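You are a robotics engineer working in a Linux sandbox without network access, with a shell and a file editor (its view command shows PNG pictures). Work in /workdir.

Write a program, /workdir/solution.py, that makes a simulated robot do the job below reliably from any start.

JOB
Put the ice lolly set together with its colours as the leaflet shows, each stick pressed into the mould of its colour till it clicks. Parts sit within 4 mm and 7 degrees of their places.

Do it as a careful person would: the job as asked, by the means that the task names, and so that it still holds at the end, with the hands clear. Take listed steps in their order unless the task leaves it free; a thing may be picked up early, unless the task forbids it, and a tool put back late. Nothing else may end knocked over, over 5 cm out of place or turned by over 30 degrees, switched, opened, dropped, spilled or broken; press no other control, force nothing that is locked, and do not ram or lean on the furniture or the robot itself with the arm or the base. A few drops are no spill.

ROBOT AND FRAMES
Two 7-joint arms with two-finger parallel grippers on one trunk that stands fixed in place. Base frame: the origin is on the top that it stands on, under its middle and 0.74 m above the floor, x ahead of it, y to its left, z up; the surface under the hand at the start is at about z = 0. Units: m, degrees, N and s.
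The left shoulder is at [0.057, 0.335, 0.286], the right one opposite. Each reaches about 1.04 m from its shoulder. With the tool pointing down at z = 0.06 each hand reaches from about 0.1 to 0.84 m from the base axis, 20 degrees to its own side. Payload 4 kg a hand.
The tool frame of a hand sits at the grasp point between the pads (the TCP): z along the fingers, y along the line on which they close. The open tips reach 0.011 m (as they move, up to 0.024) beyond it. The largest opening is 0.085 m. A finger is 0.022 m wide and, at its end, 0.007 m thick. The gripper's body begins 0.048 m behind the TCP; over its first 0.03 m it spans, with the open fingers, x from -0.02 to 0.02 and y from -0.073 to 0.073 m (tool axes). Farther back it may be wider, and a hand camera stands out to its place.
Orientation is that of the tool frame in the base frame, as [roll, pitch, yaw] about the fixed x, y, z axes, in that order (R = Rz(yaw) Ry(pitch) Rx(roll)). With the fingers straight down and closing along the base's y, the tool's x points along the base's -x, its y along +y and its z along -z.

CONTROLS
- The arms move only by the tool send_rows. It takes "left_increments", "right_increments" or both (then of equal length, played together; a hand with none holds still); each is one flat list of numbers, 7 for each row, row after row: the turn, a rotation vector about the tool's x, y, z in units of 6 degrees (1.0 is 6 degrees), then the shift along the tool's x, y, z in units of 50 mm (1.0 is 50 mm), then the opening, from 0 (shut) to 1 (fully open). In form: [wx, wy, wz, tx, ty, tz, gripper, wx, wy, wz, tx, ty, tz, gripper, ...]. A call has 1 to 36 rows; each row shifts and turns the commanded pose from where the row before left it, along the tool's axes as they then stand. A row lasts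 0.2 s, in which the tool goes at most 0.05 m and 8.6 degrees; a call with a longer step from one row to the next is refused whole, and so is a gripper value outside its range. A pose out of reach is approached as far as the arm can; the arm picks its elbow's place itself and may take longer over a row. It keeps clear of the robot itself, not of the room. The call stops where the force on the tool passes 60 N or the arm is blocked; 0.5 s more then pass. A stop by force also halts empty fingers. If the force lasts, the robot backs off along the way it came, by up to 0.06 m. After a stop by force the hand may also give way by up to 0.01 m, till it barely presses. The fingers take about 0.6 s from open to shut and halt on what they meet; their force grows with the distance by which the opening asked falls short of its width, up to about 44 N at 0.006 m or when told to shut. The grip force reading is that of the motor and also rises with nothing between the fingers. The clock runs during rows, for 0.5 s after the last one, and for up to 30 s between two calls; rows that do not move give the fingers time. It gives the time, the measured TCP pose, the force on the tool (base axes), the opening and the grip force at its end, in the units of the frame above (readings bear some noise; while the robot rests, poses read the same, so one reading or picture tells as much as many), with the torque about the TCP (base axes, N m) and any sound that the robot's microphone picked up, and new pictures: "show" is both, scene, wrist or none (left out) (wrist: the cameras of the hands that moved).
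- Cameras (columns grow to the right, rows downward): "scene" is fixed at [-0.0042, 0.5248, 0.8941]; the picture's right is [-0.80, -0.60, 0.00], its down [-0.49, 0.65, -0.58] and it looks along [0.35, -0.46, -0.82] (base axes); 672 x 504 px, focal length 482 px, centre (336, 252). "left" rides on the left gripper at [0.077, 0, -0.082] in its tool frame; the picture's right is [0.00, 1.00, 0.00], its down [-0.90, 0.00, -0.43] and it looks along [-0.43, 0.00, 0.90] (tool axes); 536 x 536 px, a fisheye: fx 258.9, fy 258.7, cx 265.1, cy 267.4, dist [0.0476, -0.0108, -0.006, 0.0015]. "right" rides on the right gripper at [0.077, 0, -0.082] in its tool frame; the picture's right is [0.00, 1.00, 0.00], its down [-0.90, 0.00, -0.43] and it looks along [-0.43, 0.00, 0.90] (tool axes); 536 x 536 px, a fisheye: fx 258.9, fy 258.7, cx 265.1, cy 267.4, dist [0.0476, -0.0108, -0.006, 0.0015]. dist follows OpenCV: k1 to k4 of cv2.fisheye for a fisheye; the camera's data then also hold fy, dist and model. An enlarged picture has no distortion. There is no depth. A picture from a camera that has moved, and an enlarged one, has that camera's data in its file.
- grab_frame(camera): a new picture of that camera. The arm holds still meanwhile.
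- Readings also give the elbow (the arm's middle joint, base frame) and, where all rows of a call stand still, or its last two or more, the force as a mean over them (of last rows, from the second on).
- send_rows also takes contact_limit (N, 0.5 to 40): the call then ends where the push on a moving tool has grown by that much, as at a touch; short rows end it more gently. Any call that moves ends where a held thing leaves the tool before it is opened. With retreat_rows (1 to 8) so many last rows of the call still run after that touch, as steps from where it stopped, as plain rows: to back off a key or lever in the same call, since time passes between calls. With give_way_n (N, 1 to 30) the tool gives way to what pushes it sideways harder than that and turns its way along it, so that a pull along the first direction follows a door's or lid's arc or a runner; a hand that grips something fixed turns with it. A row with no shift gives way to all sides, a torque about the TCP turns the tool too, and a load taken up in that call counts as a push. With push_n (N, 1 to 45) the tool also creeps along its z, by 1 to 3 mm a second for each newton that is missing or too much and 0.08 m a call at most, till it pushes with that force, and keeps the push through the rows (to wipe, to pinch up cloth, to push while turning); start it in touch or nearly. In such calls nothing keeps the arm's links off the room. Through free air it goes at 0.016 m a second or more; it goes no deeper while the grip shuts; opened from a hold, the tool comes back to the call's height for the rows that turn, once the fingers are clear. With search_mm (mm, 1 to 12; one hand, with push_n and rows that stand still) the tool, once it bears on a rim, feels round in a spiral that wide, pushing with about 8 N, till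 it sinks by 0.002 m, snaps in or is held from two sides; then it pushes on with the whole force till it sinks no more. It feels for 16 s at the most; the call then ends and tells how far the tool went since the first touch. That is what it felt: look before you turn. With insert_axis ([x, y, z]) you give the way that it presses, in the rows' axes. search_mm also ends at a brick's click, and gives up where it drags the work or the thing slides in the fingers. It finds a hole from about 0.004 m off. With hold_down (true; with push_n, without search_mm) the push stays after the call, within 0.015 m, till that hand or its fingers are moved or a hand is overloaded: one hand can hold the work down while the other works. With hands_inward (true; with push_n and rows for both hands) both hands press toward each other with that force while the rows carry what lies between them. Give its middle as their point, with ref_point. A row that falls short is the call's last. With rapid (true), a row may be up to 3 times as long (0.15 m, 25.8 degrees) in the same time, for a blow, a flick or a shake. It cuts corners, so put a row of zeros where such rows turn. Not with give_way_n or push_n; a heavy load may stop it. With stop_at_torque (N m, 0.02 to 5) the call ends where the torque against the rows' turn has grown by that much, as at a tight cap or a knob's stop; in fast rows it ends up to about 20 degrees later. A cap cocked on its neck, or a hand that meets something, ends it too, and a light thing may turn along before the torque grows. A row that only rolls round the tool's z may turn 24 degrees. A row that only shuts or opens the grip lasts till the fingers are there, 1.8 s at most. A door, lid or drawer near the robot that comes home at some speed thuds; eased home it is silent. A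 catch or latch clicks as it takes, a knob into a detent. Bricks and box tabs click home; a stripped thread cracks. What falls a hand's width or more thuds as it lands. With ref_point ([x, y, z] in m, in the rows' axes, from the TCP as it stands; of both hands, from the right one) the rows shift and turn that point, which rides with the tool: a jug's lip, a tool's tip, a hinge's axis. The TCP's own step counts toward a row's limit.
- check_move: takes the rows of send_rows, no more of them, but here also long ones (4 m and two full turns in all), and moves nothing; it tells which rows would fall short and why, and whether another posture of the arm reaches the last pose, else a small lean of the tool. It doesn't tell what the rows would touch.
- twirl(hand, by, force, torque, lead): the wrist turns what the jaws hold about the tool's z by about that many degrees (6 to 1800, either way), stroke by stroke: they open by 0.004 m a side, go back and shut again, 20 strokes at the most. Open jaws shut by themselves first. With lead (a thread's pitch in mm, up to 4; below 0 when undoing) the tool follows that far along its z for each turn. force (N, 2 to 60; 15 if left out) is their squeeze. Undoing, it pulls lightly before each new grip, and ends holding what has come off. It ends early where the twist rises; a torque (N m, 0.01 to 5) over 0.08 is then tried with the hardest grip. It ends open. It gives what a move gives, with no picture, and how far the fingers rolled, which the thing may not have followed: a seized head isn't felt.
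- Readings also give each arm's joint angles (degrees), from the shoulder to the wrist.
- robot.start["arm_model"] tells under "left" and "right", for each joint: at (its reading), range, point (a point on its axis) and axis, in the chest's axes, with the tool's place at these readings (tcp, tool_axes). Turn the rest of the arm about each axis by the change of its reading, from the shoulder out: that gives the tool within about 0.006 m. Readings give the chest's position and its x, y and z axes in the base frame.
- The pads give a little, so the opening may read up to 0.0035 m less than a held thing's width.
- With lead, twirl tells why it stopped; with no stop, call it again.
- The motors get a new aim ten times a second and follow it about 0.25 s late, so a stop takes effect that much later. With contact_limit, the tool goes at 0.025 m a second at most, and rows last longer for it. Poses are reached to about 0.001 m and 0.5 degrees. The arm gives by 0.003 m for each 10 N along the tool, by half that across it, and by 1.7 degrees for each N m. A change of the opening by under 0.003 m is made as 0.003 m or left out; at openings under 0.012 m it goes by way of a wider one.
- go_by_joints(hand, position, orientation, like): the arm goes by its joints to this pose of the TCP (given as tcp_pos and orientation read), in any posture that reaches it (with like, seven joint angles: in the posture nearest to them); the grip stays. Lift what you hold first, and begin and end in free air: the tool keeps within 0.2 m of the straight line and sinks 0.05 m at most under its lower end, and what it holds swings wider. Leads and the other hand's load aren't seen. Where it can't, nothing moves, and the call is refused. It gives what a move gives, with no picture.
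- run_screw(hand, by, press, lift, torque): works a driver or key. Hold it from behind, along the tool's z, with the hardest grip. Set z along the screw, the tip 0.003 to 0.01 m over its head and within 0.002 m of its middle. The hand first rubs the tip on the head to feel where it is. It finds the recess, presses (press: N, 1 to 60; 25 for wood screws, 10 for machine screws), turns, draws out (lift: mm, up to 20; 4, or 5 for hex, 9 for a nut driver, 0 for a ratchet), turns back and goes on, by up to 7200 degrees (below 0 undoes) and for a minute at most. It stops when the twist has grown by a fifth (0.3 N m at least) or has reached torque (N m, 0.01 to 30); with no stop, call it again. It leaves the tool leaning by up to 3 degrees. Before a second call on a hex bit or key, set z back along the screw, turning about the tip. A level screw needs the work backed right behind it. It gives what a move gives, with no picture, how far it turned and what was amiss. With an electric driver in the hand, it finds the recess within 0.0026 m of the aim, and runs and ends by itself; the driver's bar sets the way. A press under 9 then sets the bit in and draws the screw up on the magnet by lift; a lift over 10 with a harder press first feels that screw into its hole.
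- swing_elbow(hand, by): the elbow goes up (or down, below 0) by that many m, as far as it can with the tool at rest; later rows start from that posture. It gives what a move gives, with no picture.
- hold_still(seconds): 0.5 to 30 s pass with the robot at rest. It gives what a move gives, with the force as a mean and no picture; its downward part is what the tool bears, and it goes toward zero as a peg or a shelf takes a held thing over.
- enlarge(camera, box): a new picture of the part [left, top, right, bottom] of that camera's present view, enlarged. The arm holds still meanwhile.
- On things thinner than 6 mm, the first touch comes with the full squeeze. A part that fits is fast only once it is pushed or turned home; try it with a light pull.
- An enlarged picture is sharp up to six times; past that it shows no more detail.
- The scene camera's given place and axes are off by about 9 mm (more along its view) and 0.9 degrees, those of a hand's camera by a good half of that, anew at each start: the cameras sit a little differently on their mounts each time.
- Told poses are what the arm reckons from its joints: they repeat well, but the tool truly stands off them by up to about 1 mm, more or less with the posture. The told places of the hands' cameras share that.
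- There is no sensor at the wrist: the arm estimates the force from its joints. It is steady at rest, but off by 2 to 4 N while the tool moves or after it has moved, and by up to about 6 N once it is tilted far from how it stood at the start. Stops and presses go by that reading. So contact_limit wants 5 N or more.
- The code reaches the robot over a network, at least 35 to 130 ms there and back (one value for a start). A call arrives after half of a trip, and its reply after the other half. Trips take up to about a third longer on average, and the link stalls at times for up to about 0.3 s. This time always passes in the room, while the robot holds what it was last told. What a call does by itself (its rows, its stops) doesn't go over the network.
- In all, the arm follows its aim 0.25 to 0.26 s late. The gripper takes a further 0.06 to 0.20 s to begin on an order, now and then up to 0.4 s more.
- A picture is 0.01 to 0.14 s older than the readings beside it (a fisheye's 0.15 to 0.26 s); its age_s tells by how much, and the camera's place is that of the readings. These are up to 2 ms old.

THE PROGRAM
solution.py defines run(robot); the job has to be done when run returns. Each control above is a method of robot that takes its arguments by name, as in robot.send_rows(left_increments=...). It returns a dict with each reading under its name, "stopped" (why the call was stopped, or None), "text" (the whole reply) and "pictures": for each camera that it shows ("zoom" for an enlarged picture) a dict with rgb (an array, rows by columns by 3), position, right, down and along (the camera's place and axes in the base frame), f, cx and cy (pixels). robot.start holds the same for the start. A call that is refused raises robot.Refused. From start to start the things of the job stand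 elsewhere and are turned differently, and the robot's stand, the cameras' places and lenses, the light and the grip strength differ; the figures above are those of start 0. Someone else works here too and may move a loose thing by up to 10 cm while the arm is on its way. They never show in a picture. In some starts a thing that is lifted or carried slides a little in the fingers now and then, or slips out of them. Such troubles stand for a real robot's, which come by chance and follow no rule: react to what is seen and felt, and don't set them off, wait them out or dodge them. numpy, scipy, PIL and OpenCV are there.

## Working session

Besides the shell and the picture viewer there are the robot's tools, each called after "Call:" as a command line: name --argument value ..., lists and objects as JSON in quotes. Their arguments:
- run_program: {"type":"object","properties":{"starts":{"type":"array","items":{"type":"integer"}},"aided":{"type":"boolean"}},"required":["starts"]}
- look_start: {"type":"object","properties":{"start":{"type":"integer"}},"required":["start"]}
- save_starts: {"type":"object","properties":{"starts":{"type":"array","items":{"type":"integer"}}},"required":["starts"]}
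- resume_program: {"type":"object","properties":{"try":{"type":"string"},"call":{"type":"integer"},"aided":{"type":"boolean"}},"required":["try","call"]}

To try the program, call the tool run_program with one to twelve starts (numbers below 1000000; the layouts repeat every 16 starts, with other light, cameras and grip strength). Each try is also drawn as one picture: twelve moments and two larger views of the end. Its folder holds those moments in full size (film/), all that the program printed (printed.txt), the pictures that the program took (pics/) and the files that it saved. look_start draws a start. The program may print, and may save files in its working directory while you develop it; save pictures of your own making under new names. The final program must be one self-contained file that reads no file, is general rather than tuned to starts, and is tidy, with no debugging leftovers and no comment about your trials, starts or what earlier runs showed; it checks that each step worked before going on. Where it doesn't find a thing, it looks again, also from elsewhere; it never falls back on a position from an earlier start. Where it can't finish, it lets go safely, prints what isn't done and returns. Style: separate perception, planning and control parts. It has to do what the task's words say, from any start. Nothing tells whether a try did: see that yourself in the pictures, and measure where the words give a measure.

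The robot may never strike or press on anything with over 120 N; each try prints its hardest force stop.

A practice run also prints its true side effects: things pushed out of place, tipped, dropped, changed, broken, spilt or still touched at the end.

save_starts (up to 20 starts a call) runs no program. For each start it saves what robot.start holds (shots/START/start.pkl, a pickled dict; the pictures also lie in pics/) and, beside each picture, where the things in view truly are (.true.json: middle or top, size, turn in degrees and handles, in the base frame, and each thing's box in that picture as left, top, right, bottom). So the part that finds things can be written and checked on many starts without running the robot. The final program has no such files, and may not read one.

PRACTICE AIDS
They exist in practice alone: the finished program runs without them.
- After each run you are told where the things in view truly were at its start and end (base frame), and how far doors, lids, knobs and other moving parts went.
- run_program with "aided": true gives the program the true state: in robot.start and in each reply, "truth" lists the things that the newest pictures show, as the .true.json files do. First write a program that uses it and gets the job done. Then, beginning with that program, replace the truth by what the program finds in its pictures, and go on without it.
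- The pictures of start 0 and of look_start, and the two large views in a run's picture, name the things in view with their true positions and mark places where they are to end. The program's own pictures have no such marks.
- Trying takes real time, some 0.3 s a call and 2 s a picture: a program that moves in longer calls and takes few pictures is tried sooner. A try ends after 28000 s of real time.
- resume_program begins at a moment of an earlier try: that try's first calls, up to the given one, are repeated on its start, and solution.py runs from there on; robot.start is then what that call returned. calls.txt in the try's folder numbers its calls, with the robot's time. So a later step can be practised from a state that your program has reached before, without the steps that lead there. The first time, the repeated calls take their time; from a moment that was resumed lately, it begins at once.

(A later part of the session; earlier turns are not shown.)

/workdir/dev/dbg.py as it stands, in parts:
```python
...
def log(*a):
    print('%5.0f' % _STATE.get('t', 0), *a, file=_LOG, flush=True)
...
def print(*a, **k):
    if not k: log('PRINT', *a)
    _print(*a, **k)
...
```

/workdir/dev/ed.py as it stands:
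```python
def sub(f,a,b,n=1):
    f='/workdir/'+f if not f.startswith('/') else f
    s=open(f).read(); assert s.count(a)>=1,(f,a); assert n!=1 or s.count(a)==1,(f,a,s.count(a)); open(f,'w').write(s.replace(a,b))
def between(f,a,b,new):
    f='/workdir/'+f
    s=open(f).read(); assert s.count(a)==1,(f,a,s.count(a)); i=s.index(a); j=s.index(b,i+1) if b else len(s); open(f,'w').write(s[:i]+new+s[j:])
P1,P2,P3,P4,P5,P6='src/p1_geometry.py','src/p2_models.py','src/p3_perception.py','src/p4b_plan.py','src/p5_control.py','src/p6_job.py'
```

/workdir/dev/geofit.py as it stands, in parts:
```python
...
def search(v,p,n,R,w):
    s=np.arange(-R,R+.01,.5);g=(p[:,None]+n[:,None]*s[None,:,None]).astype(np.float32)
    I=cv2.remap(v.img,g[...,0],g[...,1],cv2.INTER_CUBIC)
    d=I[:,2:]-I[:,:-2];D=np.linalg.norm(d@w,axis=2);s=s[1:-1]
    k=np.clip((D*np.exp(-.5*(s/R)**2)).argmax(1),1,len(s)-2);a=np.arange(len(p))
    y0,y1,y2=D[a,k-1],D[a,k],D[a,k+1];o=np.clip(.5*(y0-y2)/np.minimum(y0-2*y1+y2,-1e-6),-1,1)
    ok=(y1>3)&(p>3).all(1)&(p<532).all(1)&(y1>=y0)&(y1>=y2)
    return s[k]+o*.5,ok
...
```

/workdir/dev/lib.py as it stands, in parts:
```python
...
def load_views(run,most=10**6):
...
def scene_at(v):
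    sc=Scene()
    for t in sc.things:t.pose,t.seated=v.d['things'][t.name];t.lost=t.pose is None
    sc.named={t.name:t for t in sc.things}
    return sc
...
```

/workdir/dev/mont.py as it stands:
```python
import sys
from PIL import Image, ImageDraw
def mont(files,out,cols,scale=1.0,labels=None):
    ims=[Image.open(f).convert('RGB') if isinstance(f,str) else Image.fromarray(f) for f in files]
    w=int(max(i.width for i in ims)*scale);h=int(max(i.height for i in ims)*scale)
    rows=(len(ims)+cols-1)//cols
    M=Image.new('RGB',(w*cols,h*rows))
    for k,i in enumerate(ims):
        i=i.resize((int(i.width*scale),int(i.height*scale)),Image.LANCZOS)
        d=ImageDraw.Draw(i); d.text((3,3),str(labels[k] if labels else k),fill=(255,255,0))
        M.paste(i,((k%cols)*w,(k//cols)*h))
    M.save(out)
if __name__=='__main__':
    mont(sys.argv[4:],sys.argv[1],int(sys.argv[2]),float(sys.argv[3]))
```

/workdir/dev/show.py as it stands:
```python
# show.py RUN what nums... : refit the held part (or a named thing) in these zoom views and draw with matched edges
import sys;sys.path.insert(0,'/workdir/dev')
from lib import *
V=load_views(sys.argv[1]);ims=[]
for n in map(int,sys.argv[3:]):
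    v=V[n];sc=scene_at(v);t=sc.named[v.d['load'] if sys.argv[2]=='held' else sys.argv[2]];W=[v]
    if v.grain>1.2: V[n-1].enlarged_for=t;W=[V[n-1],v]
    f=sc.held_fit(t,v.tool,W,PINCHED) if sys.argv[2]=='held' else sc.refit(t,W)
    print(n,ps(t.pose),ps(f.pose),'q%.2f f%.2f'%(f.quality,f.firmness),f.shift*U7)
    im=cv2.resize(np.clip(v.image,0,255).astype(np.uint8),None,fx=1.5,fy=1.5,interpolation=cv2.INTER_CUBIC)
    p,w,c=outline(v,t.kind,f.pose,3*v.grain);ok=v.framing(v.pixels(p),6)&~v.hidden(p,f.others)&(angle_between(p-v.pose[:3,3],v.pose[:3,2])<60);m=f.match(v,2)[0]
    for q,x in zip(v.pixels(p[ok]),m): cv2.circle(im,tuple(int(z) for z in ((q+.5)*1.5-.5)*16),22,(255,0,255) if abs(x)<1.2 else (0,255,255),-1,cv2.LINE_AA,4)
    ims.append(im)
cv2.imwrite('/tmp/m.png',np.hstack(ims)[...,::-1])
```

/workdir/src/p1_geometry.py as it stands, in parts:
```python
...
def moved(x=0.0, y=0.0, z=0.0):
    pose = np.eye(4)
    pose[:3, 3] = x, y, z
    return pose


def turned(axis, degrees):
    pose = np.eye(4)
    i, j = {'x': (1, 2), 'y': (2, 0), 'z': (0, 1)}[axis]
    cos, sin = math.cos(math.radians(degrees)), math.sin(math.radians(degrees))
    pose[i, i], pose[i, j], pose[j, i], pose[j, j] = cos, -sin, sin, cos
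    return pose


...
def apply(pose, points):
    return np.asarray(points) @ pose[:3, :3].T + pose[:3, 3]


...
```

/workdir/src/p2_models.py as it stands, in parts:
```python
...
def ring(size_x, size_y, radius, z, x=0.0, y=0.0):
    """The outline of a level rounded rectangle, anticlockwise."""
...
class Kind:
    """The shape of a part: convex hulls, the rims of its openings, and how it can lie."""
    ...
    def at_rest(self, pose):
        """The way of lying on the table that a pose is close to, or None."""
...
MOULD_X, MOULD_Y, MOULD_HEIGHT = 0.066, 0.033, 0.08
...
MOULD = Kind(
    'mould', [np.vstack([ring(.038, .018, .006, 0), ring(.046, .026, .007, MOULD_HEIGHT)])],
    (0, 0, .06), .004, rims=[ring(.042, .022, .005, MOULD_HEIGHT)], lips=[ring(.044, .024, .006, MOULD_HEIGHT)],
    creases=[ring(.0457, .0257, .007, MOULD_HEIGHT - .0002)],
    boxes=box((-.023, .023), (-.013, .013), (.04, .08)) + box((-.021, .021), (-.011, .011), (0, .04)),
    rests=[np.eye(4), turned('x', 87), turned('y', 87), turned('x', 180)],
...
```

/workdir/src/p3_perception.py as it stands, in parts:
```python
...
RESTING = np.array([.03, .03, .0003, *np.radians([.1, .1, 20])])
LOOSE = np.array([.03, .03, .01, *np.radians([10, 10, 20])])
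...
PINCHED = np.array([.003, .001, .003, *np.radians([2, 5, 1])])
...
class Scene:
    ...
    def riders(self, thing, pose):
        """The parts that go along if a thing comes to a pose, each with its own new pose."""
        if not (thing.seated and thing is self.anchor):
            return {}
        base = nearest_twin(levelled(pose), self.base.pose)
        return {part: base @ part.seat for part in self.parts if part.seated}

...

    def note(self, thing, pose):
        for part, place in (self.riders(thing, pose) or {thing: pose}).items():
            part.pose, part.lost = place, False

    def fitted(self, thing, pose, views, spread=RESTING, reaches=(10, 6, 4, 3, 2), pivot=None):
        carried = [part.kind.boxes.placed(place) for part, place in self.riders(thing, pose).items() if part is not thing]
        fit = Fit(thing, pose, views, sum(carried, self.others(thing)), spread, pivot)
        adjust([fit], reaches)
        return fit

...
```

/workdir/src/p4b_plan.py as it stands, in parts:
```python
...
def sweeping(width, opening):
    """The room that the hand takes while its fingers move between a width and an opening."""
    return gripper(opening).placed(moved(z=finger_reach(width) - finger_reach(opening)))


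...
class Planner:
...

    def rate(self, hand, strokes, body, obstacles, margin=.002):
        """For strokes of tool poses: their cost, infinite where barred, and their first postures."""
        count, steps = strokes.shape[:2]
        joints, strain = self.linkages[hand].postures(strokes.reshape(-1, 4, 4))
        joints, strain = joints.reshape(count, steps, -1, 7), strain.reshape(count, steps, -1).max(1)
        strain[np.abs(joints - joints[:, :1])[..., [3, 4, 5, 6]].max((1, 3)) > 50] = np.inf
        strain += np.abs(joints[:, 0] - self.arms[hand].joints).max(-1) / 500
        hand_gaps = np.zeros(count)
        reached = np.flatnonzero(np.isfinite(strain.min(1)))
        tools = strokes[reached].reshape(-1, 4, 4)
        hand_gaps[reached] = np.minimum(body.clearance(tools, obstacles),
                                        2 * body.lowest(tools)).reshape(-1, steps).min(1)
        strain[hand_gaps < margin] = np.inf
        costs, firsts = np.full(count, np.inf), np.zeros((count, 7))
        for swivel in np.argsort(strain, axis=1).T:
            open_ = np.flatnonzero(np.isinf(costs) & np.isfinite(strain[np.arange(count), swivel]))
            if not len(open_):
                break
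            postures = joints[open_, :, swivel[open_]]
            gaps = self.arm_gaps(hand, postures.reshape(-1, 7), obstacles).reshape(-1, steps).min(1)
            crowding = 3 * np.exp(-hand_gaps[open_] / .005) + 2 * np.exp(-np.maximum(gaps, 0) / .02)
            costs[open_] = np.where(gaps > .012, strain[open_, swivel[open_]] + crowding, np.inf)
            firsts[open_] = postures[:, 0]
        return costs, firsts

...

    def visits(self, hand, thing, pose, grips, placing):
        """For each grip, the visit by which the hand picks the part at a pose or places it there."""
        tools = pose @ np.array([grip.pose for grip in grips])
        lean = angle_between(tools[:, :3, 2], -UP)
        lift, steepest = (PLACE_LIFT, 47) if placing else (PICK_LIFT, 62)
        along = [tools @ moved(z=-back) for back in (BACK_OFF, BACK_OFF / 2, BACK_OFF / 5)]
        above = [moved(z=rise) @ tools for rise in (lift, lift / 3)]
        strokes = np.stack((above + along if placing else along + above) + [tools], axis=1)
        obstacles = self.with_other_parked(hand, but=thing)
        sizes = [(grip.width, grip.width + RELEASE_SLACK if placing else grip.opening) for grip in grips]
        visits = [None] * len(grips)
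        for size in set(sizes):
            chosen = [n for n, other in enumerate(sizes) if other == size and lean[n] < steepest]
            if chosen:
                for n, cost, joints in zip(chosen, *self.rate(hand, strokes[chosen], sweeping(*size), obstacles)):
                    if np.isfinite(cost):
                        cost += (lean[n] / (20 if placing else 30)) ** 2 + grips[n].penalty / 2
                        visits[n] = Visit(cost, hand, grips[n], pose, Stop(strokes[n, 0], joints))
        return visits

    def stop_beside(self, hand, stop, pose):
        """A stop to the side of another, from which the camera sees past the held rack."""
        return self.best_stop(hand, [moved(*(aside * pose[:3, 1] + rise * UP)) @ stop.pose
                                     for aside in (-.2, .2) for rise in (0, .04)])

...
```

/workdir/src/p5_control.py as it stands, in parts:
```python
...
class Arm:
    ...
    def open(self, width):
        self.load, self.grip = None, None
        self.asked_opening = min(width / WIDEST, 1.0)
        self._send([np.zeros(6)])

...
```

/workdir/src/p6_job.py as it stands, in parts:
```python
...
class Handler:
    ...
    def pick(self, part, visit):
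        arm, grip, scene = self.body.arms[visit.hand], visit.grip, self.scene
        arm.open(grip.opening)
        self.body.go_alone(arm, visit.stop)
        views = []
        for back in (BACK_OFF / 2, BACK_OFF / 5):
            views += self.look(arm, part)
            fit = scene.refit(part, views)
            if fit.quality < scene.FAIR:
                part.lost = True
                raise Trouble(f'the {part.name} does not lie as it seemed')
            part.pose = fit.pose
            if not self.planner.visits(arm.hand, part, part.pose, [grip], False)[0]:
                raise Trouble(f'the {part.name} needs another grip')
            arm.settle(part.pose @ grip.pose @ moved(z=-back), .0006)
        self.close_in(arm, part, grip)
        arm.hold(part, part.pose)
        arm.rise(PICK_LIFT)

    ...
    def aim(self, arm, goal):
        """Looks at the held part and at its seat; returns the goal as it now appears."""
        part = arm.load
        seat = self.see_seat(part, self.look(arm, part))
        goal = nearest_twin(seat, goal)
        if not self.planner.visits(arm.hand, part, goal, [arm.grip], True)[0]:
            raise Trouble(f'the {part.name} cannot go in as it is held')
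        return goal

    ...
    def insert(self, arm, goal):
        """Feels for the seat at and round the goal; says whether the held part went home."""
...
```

View /workdir/runs/019_start5/film.png

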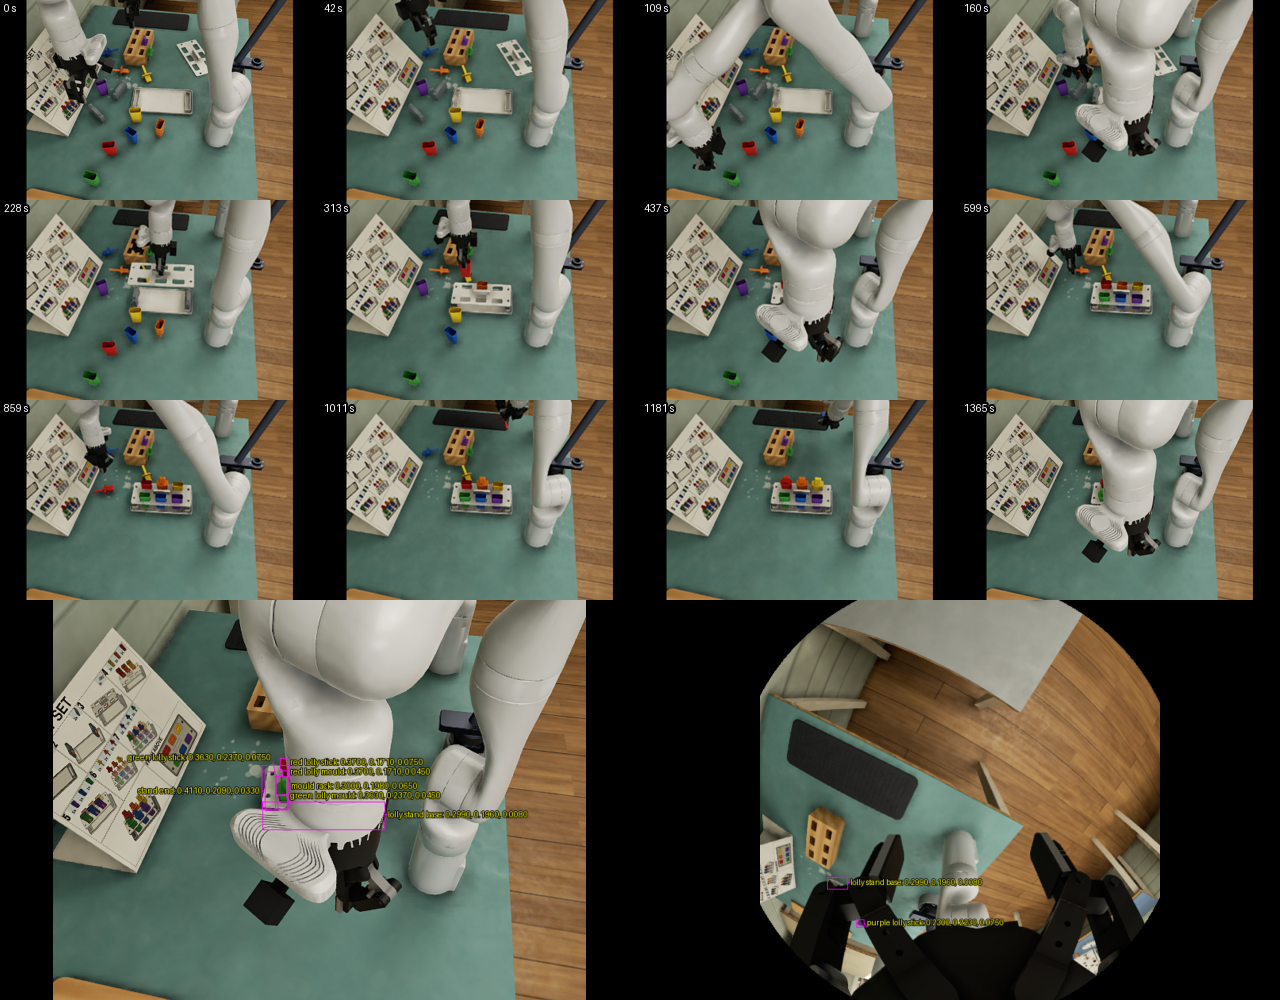

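```bash
cd /workdir && OMP_NUM_THREADS=1 python dev/show.py 019_start15 "green mould" 107 117 && python - <<'E'
import cv2,numpy as np
a=cv2.imread('/tmp/m.png');b=cv2.imread('/workdir/runs/019_start15/v109.jpg');c=cv2.imread('/workdir/runs/019_start15/v091.jpg')
a=cv2.resize(a,None,fx=.75,fy=.75);w=a.shape[1]//2
cv2.imwrite('/tmp/m.png',np.vstack([a,np.hstack([cv2.resize(x[250:750,250:850],(w,w*5//6)) for x in (b,c)])]))
E
awk '/no way to bring/{n++} n>=3' runs/019_start15/log.txt | awk '/PLAN.*purple mould/{exit} 1' | cut -c1-165 | grep -v "look_at" | tail -n 32
```

```text
107 (582.3 368.8 5.2|82.5 -2.2 -10.9) (581.5 367.4 7.6|88.9 -0.6 -10.2) q0.80 f0.79 [ 0.1 -2.2 -4.3  6.6  0.4  0.8  0.4]
117 (581.8 368.5 8.5|87.0 -0.0 -10.7) (581.0 367.8 6.4|88.3 -0.3 -10.4) q0.85 f0.91 [-0.5 -0.8 -3.5  1.3 -0.5  0.3  0.5]
 1038    held green mould v188 q0.02 f0.69 n89 (476.3 63.4 171.1|139.3 7.2 24.8) shift [ 1.6 -0.2  1.5 -6.6 -9.  -2.9 -0. ] 1.8s
 1038 PRINT Trying again: it is unclear how the green mould sits in the left hand.
 1038 PLAN #640 green mould ('3.9', None, 'right p0 lean60 pen0', 'right p0 lean0 pen0') 0.1s
 1055    held green mould v190 q0.25 f0.36 n254 (483.4 34.6 54.3|36.2 -0.4 25.7) shift [-7.9  0.6  7.3  0.7 -1.  -0.6  0.2] 1.8s
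 1055 PRINT Trying again: it is unclear how the green mould sits in the left hand.
 1055 PLAN #645 green mould ('3.9', None, 'right p0 lean60 pen0', 'right p0 lean0 pen0') 0.1s
 1073    held green mould v192 q0.27 f0.36 n254 (482.9 33.6 53.0|35.8 0.8 25.5) shift [-8.3  0.2  8.3 -0.4 -0.5 -1.  -0.3] 1.7s
 1073 PRINT Trying again: it is unclear how the green mould sits in the left hand.
 1089    #653 send l {'contact_limit': 6.0} [380.5 170.2  76.6] F [-1.6  1.2 -1.2] w46.0 row 12 : 
 1092 LOCATE green mould
 1096    best green mould v194 q0.63 f0.53 n175 (371.0 232.7 8.8|87.0 0.0 3.2) shift [-2.1  1.2 -0.1 -0.  -0.  -1.2 -0.1] 1.3s
 1096 PLAN #660 green mould ('5.4', 'left p1 lean3 pen0', 'right p0 lean60 pen0', 'right p0 lean0 pen0') 0.1s
 1100    refit green mould v196 q0.66 f0.52 n256 (370.7 233.0 8.6|87.0 0.0 3.3) shift [-0.3  0.3 -0.4  0.   0.   0.1 -0.6] 
 1103    refit green mould v198 q0.64 f0.51 n531 (370.4 233.0 8.4|87.1 0.0 3.2) shift [-0.3  0.  -0.7  0.1  0.  -0.1 -0.9] 
 1107    #670 send l {'contact_limit': 6.0} [373.9 165.1  25.6] F [-1.4  1.4 -1.8] w67.9 
 1110 PLAN #672 green mould ('4.1', None, 'right p0 lean60 pen0', 'right p0 lean0 pen0') 0.1s
 1122    held green mould v200 q0.79 f0.67 n362 (472.7 59.0 82.2|59.1 0.5 24.1) shift [-3.7  0.5 -4.2 -0.7  8.1  0.4  0. ] 0.8s
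 1122    held green mould v202 q0.84 f0.90 n224 (475.9 58.2 87.0|60.2 -1.2 23.6) shift [ 4.3 -0.7  3.2  1.2 -1.1  1.3 -0.2] 0.6s
 1128    held green mould v204 q0.83 f0.89 n468 (475.9 58.3 86.9|60.1 -1.3 23.6) shift [-0.1  0.1 -0.   0.   0.1  0.1 -0.3] 1.4s
 1133    #688 send r {'contact_limit': 6.0} [504.   -9.2 129.1] F [-2.   1.  -1.1] w47.2 
 1137    held green mould v206 q0.69 f0.69 n310 (475.6 60.0 86.5|59.9 -1.7 23.8) shift [-0.4  0.8  1.7  0.2 -0.  -0.5 -0.3] 0.7s
 1137 PLAN #693 green mould ('1.2', None, None, 'right p0 lean0 pen0') 0.1s
 1149    held green mould v208 q0.60 f0.64 n303 (128.9 185.3 132.4|0.1 0.6 103.5) shift [ 1.2  0.8 -2.8 -0.1 -6.3  1.9 -0.5] 0.7s
 1149    refit rack v208 q0.92 f0.97 n304 (180.7 131.0 50.7|0.0 0.0 -74.5) shift [ 1.9 -1.6  0.   0.   0.   0.  -0.1] 
 1153    held green mould v210 q0.58 f0.63 n292 (130.8 186.2 70.4|0.2 -0.5 105.2) shift [-0.2  0.2 -0.8  0.  -0.8  0.3 -0.1] 0.7s
 1153    refit rack v210 q0.62 f0.60 n383 (179.8 130.4 50.9|0.0 0.0 -74.7) shift [-0.9 -0.6  0.2  0.  -0.  -0.2  0.6] 
 1158   insert (131.1 184.9 65.3|-0.3 -0.0 105.6) goal (130.5 185.3 5.0|0.0 0.0 105.3)
 1164    #710 send r {'contact_limit': 6.0} [132.5 185.4  83.4] F [-0.4 -0.7  0.7] w25.4 row 10 : 
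 1164   inserted True [ 0.7 -1.1  0.5]
 1166    refit rack v212 q0.66 f0.57 n399 (178.9 129.4 51.0|-0.0 -0.1 -74.2) shift [-0.8 -1.   0.3 -0.1 -0.   0.4  0.9] 
 1166    seated green mould v212 q0.77 f0.86 n278 (130.8 182.6 4.6|0.2 -0.7 -74.3) shift [ 1.1 -0.7 -0.4 -0.6 -0.4 -0.  -0.7] 
 1166    seated green mould v212 q0.75 f0.91 n278 (132.1 181.4 5.4|0.9 -1.5 -74.2) shift [ 1.5 -1.2  0.4 -1.2 -1.3  0.1 -0.9] 
```

View /tmp/m.png

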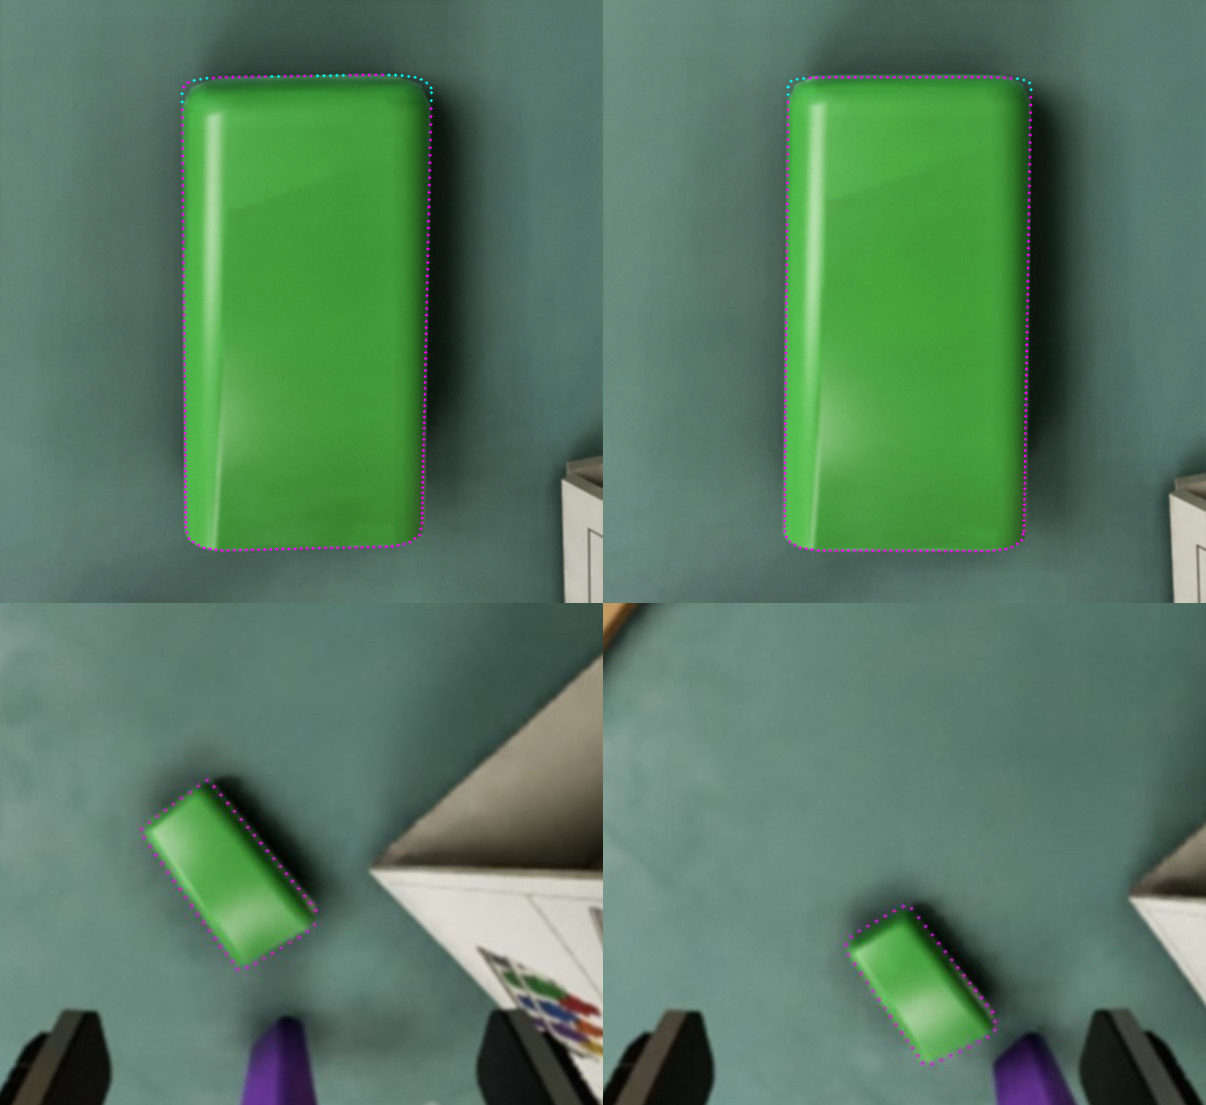

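```bash
cd /workdir && cat > /tmp/t43.py <<'E'
import sys;sys.path.insert(0,'/workdir/dev')
from lib import *
V=load_views('019_start15',215)
def mk(bx,by,br,f,tx=.046,ty=.026,tr=.007):
    R=[ring(bx-2*f*(1-math.sin(a))+.008*z/.08,by-2*f*(1-math.sin(a))+.008*z/.08,max(br-f*(1-math.sin(a)),.0005),z) for a in np.radians([0,45,90]) for z in [f*(1-math.cos(a))]]
    return Kind('mould',[np.vstack(R+[ring(tx,ty,tr,.08)])],(0,0,.06),.004,rims=MOULD.rims,lips=MOULD.lips,creases=MOULD.creases,boxes=MOULD.solid,rests=[np.eye(4),turned('x',87.1),turned('y',87.1),turned('x',180)])
cases=[(n,'green mould') for n in (107,113,117,123,130,196,198)]+[(n,'green mould') for n in (109,111,115,119,194)]
S=[]
for n,name in cases:
    k=n if scene_at(V[n]).named[name].pose is not None else n+3
    while scene_at(V[k]).named[name].pose is None:k+=1
    S.append((n,scene_at(V[k])))
for prm in [(.038,.018,.006,.0001),(.038,.018,.006,.002),(.038,.018,.006,.003),(.038,.018,.006,.004),(.038,.018,.006,.005),(.037,.017,.006,.003),(.037,.017,.007,.004),(.038,.018,.007,.004),(.039,.019,.007,.004),(.038,.018,.007,.004,.046,.026,.008),(.038,.018,.007,.004,.0455,.0255,.007)]:
    K=mk(*prm);o=[];z=[]
    for n,sc in S:
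        t=sc.named['green mould'];t.kind=K;p=t.pose;rest=K.at_rest(p)
        if rest is None: rest=K.at_rest(moved(z=.004)@p)
        f=sc.fitted(t,rest,[V[n]],RESTING,(14,10,6,4,3,2));g=sc.fitted(t,f.pose,[V[n]],LOOSE/3,(6,4,3,2));o.append(f.quality);z.append(apply(g.pose,K.points)[:,2].min()*1e3)
    print(prm,np.round(np.array(o)*100).astype(int),'%.2f'%np.mean(o),np.round(z[:7],1),'sw%.2f'%f.shift[6],flush=True)
E
OMP_NUM_THREADS=1 python /tmp/t43.py
```

```text
(0.038, 0.018, 0.006, 0.0001) [62 71 64 66 64 65 64 51 56 53 52 53] 0.60 [-4.1 -3.2 -4.2 -3.8 -4.1 -4.  -3.4] sw-0.01
(0.038, 0.018, 0.006, 0.002) [61 77 65 66 70 65 63 53 57 54 53 57] 0.62 [-3.6 -3.5 -4.2 -4.  -3.  -4.8 -3.2] sw-0.03
(0.038, 0.018, 0.006, 0.003) [65 82 68 75 77 68 68 54 59 54 54 54] 0.65 [-3.3 -2.8 -3.8 -3.6 -2.6 -4.4 -2.8] sw-0.03
(0.038, 0.018, 0.006, 0.004) [71 87 79 86 79 75 73 55 58 54 54 57] 0.69 [-2.8 -2.5 -3.6 -2.6 -1.8 -3.9 -2.3] sw0.00
(0.038, 0.018, 0.006, 0.005) [85 87 86 88 74 80 73 56 61 55 55 61] 0.72 [-2.5 -2.2 -2.8 -2.2 -1.3 -3.2 -2.1] sw0.05
(0.037, 0.017, 0.006, 0.003) [62 67 64 64 79 76 68 53 55 55 53 59] 0.63 [-3.4 -4.  -4.5 -4.  -1.4 -2.5 -1.2] sw0.07
(0.037, 0.017, 0.007, 0.004) [61 70 70 73 82 78 72 53 56 56 53 63] 0.66 [-2.8 -3.8 -4.3 -3.7 -0.7 -2.  -1. ] sw-0.01
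(0.038, 0.018, 0.007, 0.004) [68 84 70 82 81 77 73 53 56 54 54 59] 0.68 [-2.9 -2.8 -3.7 -2.8 -1.7 -3.6 -1.9] sw0.05
(0.039, 0.019, 0.007, 0.004) [65 81 61 77 77 61 67 54 59 56 55 59] 0.64 [-5.5 -5.6 -6.4 -6.  -2.8 -4.6 -3.5] sw-0.15
(0.038, 0.018, 0.007, 0.004, 0.046, 0.026, 0.008) [64 78 64 73 82 78 73 56 55 55 54 56] 0.66 [-2.8 -2.6 -3.3 -2.6 -1.5 -3.5 -1.6] sw0.09
(0.038, 0.018, 0.007, 0.004, 0.0455, 0.0255, 0.007) [69 82 66 74 81 75 71 54 54 54 53 56] 0.66 [-2.4 -2.2 -2.7 -2.1 -1.  -2.9 -1.5] sw0.13
```

```bash
cd /workdir && python - <<'E'
s=open('/tmp/t43.py').read()
s=s.replace("np.radians([0,45,90])","np.radians([0,30,60,90])")
i=s.index("for prm in [");j=s.index("]:\n",i)
s=s[:i]+"for prm in [(.038,.018,.006,.005),(.038,.018,.006,.006),(.038,.018,.007,.006),(.038,.018,.007,.007),(.038,.018,.008,.008),(.0375,.0175,.007,.006),(.0385,.0185,.007,.007),(.0375,.0175,.006,.006,.0455,.0255,.007),(.038,.018,.006,.006,.0455,.0255,.007),(.038,.018,.007,.007,.046,.026,.008),(.038,.018,.006,.006,.046,.026,.006)"+s[j:]
open('/tmp/t43.py','w').write(s)
E
OMP_NUM_THREADS=1 python /tmp/t43.py; python - <<'E'
import cv2,numpy as np
ims=[cv2.imread(f'/workdir/runs/019_start15/v{n}.jpg') for n in (188,190,200,202,206,208)]
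ims=[cv2.resize(i,(420,420),interpolation=cv2.INTER_AREA) for i in ims]
cv2.imwrite('/tmp/m.png',np.vstack([np.hstack(ims[:3]),np.hstack(ims[3:])]))
E
```

```text
(0.038, 0.018, 0.006, 0.005) [86 87 85 88 72 74 73 56 59 55 53 61] 0.71 [-2.6 -2.3 -3.3 -2.5 -1.2 -3.  -2.2] sw0.05
(0.038, 0.018, 0.006, 0.006) [87 87 81 87 70 77 74 55 59 56 56 65] 0.71 [-2.2 -2.1 -2.7 -2.1 -1.  -3.  -3. ] sw0.04
(0.038, 0.018, 0.007, 0.006) [80 84 81 77 77 81 76 56 59 58 55 64] 0.71 [-2.3 -2.4 -3.1 -2.4 -0.7 -2.4 -1.6] sw0.10
(0.038, 0.018, 0.007, 0.007) [80 77 78 78 73 75 77 57 58 57 56 62] 0.69 [-1.9 -2.3 -3.  -2.2 -0.8 -2.1 -1.5] sw0.14
(0.038, 0.018, 0.008, 0.008) [78 74 77 79 72 71 60 55 60 53 54 63] 0.66 [-1.7 -2.2 -3.1 -2.3 -0.5 -2.2 -1.3] sw0.16
(0.0375, 0.0175, 0.007, 0.006) [79 77 79 79 79 80 75 55 58 57 55 62] 0.69 [-2.2 -2.9 -3.5 -2.9 -0.2 -1.9 -1.3] sw0.17
(0.0385, 0.0185, 0.007, 0.007) [87 86 87 85 75 64 71 55 61 57 56 65] 0.71 [-3.2 -3.2 -3.8 -3.4 -1.2 -2.7 -3.1] sw0.03
(0.0375, 0.0175, 0.006, 0.006, 0.0455, 0.0255, 0.007) [78 77 80 79 82 82 77 55 58 56 55 62] 0.70 [-1.7 -2.1 -2.5 -2.2  0.7 -1.2 -0.4] sw0.27
(0.038, 0.018, 0.006, 0.006, 0.0455, 0.0255, 0.007) [88 87 88 87 74 78 75 57 57 55 56 64] 0.72 [-1.5 -2.  -2.4 -2.1  0.2 -1.8 -1.1] sw0.15
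(0.038, 0.018, 0.007, 0.007, 0.046, 0.026, 0.008) [79 77 77 79 78 76 78 57 58 56 56 63] 0.69 [-1.8 -2.1 -2.6 -2.1  0.2 -1.6 -0.9] sw0.21
(0.038, 0.018, 0.006, 0.006, 0.046, 0.026, 0.006) [83 83 84 84 69 69 68 54 61 56 55 64] 0.69 [-2.4 -2.1 -3.1 -2.5 -1.7 -3.2 -3.6] sw-0.01
```

View /tmp/m.png

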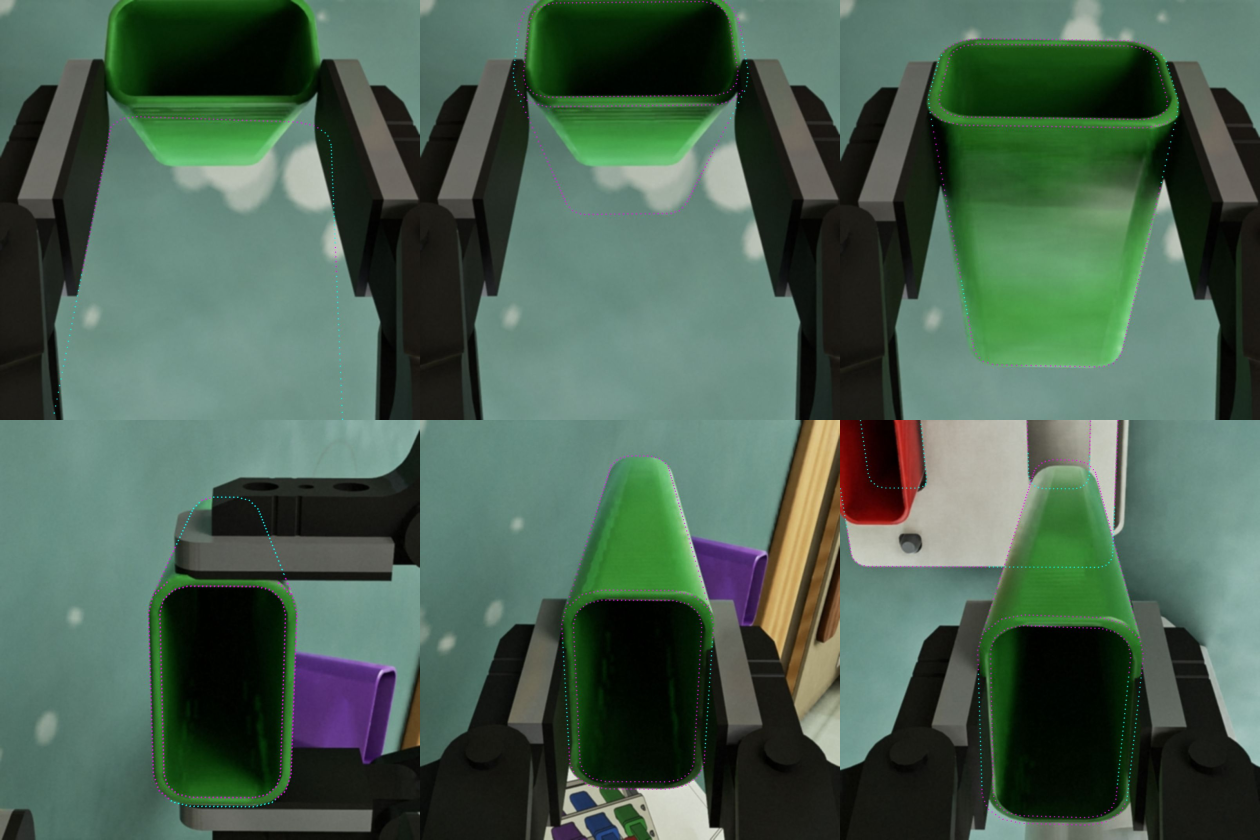

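```bash
cd /workdir && cat > /tmp/e3.py <<'E'
exec(open('/workdir/dev/ed.py').read())
sub(P2,"""    'mould', [np.vstack([ring(.038, .018, .006, 0), ring(.046, .026, .007, MOULD_HEIGHT)])],
""","""    'mould', [np.vstack([ring(.028, .008, .001, 0), ring(.0352, .0152, .0045, .0015),
                         ring(.0385, .0185, .006, .005), ring(.046, .026, .007, MOULD_HEIGHT)])],
""")
sub(P3,'''    def note(self, thing, pose):
        for part, place in (self.riders(thing, pose) or {thing: pose}).items():
''','''    def note(self, thing, pose):
        """Notes where a thing is, which cannot be lower than on the table."""
        pose = moved(z=max(0, -apply(pose, thing.kind.points)[:, 2].min() - .0005)) @ pose
        for part, place in (self.riders(thing, pose) or {thing: pose}).items():
''')
sub(P6,'''            part.pose = fit.pose
            if not self.planner.visits(arm.hand, part, part.pose, [grip], False)[0]:
''','''            scene.note(part, fit.pose)
            if not self.planner.still_works(arm.hand, part, part.pose, grip, False):
''')
sub(P6,"if not self.planner.visits(arm.hand, part, goal, [arm.grip], True)[0]:","if not self.planner.still_works(arm.hand, part, goal, arm.grip, True):")
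sub(P4,"def visits(self, hand, thing, pose, grips, placing):","def visits(self, hand, thing, pose, grips, placing, margin=.002):")
sub(P4,"def rate(self, hand, strokes, body, obstacles, margin=.002):","def rate(self, hand, strokes, body, obstacles, margin):")
sub(P4,'''                for n, cost, joints in zip(chosen, *self.rate(hand, strokes[chosen], sweeping(*size), obstacles)):
''','''                rated = self.rate(hand, strokes[chosen], sweeping(*size), obstacles, margin)
                for n, cost, joints in zip(chosen, *rated):
''')
sub(P4,'''    def stop_beside(self''','''    def still_works(self, hand, thing, pose, grip, placing):
        """Whether a planned visit can go ahead, now that the part is better seen."""
        return self.visits(hand, thing, pose, [grip], placing, margin=0.0)[0] is not None

    def stop_beside(self''')
E
python /tmp/e3.py; grep -n "\.rate(" src/*.py | cut -c1-170
cat > /tmp/t44.py <<'E'
import sys;sys.path.insert(0,'/workdir/dev')
from lib import *
OLD=Kind('mould',[np.vstack([ring(.038,.018,.006,0),ring(.046,.026,.007,.08)])],(0,0,.06),.004,rims=MOULD.rims,lips=MOULD.lips,creases=MOULD.creases,boxes=MOULD.solid,rests=[np.eye(4),turned('x',87),turned('y',87),turned('x',180)])
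for run in sys.argv[1:]:
    V=load_views(run,120);Q=[]
    for n in range(14,len(V)-1):
        v=V[n]
        if v.grain>1.2 and v.d['load'] and 'mould' in v.d['load']:
            sc=scene_at(v);t=sc.named[v.d['load']];row=[]
            for K in (OLD,MOULD):
                t.kind=K;f=sc.fitted(t,t.pose,[v],PINCHED,(7,5,4,3,2,2),v.tool);row+=[f.quality,f.firmness,f.pose[2,3]*1e3]
            Q.append(row)
    Q=np.array(Q);print(run,len(Q),np.round(Q.mean(0)[[0,1,3,4]]*100),'min',np.round(Q.min(0)[[0,3]]*100),'dz',(Q[:,5]-Q[:,2]))
E
OMP_NUM_THREADS=1 python /tmp/t44.py 019_start4 019_start13 018_start7 019_start24; grep -h "inserted" runs/019_*/log.txt | awk '{print $NF}' | tr -d ']' | tr '\n' ' '
```

```text
src/p4b_plan.py:122:        costs, joints = self.rate(hand, poses[:, None], self.arms[hand].body(),
src/p4b_plan.py:237:                rated = self.rate(hand, strokes[chosen], sweeping(*size), obstacles, margin)
src/p4b_plan.py:276:        give, give_joints = self.rate(giver, poses[:, None] @ way_out[::2], giving + load, obstacles, .025)
src/p4b_plan.py:280:        take, take_joints = self.rate(taker, poses[:, None] @ way_in[::2], taking, obstacles, .025)
src/p4b_plan.py:359:        costs, joints = self.rate(hand, strokes, body, self.with_other_parked(hand, but=arm.load), .008)
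019_start4 12 [67. 61. 73. 73.] min [61. 63.] dz [0.3 1.  0.1 0.7 0.1 0.1 0.9 0.9 0.  0.6 1.  1.4]
019_start13 12 [62. 61. 65. 68.] min [41. 52.] dz [ 0.7  1.1  0.3  0.4 -0.2 -0.1 -2.2  0.6  0.3  0.2  0.8  0.2]
018_start7 14 [68. 59. 73. 75.] min [49. 49.] dz [-0.9  1.2 -0.2  0.   1.   1.3  0.2  0.   0.7  0.5  1.2  1.7 -0.3 -3.8]
019_start24 12 [66. 62. 71. 71.] min [52. 53.] dz [ 0.7  0.8 -0.4 -0.3  0.  -0.1  0.4  0.8  0.1  0.1 -0.1 -0.2]
-0.7 -0.7 -0.6 0.6 0.6 -0.1 -1.8 -4.4 -1.6 -2.8  -2.6 -2.5 -2.7 -1.4 -1.3 -1.2 -0.7 -2.7 -1.9 -0.1 -2.8 -1.9 -1.6 -2.8 -1.7 -0.4 -1.3 -1.3 -1.6 0.4 -1.1 -0.1 -2.2   -1.8 0.5 -0.6 -2.5 -2.2 -2.2 -3.1 -2.6 -3.2 -0.7 -0.9 -1.8 -2.5 -0.5  -3.3 -2.6 -1.5 -3.1 -3.3 -3.5 -2.5 -2.6 -3.5 -0.9 -1.3 -0.6 -2.2 -1.8 -0.8 -2.3 -1.4 -2.8 -3.2 -1.8 -2.7 -2.7 -3.2 -2.3 -0.4 -0.4 0.2 -1.6  -0.8 -2.9 -0.5 -0.7 -2.7 -2.7 -2.1 -2.6 -1.9 -2.8 1.1 0.3 -0.6 -1.8 0.4 0.9 -1.6 -0.8 -0.4  -1.8 -2.3 -0.7 -0.7 -2.5 
```

```bash
cd /workdir && python - <<'E'
import glob,re
for d in sorted(glob.glob('runs/01[89]_*')):
    L=open(d+'/log.txt').read().split('\n')
    for i,l in enumerate(L):
        m=re.search(r'over: the (.*) slipped',l)
        if m:
            n=m.group(1)
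            pb=[x for x in L[:i] if 'PLAN' in x][-1];last=[x for x in L[:i] if re.search(r'(refit|held) '+n,x)][-1]
            nx=next(j for j in range(i,len(L)) if 'PLAN' in L[j] and n in L[j]);af=[x for x in L[i:nx] if 'best '+n in x]
            g=lambda x:re.search(r'\(.*?\)',x).group(0)
            print(d[5:],n,'t',pb.split()[0],l.split()[0],'HO' if re.search(r"None, '.*', '",pb) else 'PL',last.split()[1],g(last),'->',g(af[-1]) if af else None,len(af))
E
```

```text
018_start10 first end t 179 181 PL refit (345.5 83.7 -0.0|0.1 0.0 6.5) -> (334.3 82.8 -0.7|0.1 -0.9 13.3) 1
018_start10 blue stick t 920 932 PL held (264.0 -241.4 123.1|66.9 0.8 25.1) -> (391.8 -108.8 17.6|107.3 2.0 -11.2) 1
018_start10 blue stick t 1081 1102 PL refit (203.0 -58.5 14.8|106.0 -0.0 -4.4) -> (206.3 -24.6 15.4|106.0 0.0 -3.8) 1
018_start11 blue stick t 932 941 PL held (502.0 5.6 121.9|69.9 0.3 179.8) -> (478.3 -71.2 15.5|106.0 0.0 131.5) 1
018_start14 purple stick t 994 997 HO refit (472.8 63.9 14.9|106.0 0.0 136.9) -> (428.0 15.6 15.7|106.0 -0.0 119.7) 1
018_start2 rack t 196 212 PL refit (253.2 -256.6 1.0|0.0 -0.2 18.2) -> (253.3 -254.9 0.4|-0.0 0.0 17.6) 1
018_start2 blue stick t 866 881 PL held (496.5 247.2 128.9|36.2 -0.5 179.5) -> (388.8 254.1 15.5|106.0 0.0 -23.3) 1
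018_start9 purple stick t 1005 1014 PL held (503.0 124.3 125.6|50.4 -11.8 -175.2) -> (514.0 42.7 23.9|179.1 69.7 27.5) 1
019_start12 rack t 379 402 PL refit (667.9 -148.6 0.1|-0.0 -0.1 67.3) -> (663.7 -146.9 4.5|0.0 0.1 67.3) 1
019_start12 yellow stick t 956 973 PL refit (326.8 221.3 14.9|106.1 -0.0 -141.9) -> (343.4 203.8 15.2|106.0 0.0 -143.2) 1
019_start13 rack t 216 232 PL refit (206.6 -257.1 -0.0|0.0 0.1 91.0) -> (206.0 -256.4 0.1|0.0 -0.0 90.8) 1
019_start15 green mould t 452 478 PL refit (541.6 368.3 -0.7|-0.0 0.0 173.1) -> (519.0 361.8 8.1|87.0 0.0 -13.2) 6
019_start5 red stick t 840 859 PL refit (560.6 121.6 14.9|-106.0 -0.0 179.9) -> (555.6 184.3 15.1|106.0 0.0 -80.2) 1
019_start5 red stick t 931 938 PL held (498.6 116.9 125.8|50.4 -0.4 0.9) -> (499.7 61.0 15.5|106.0 -0.0 161.9) 1
```

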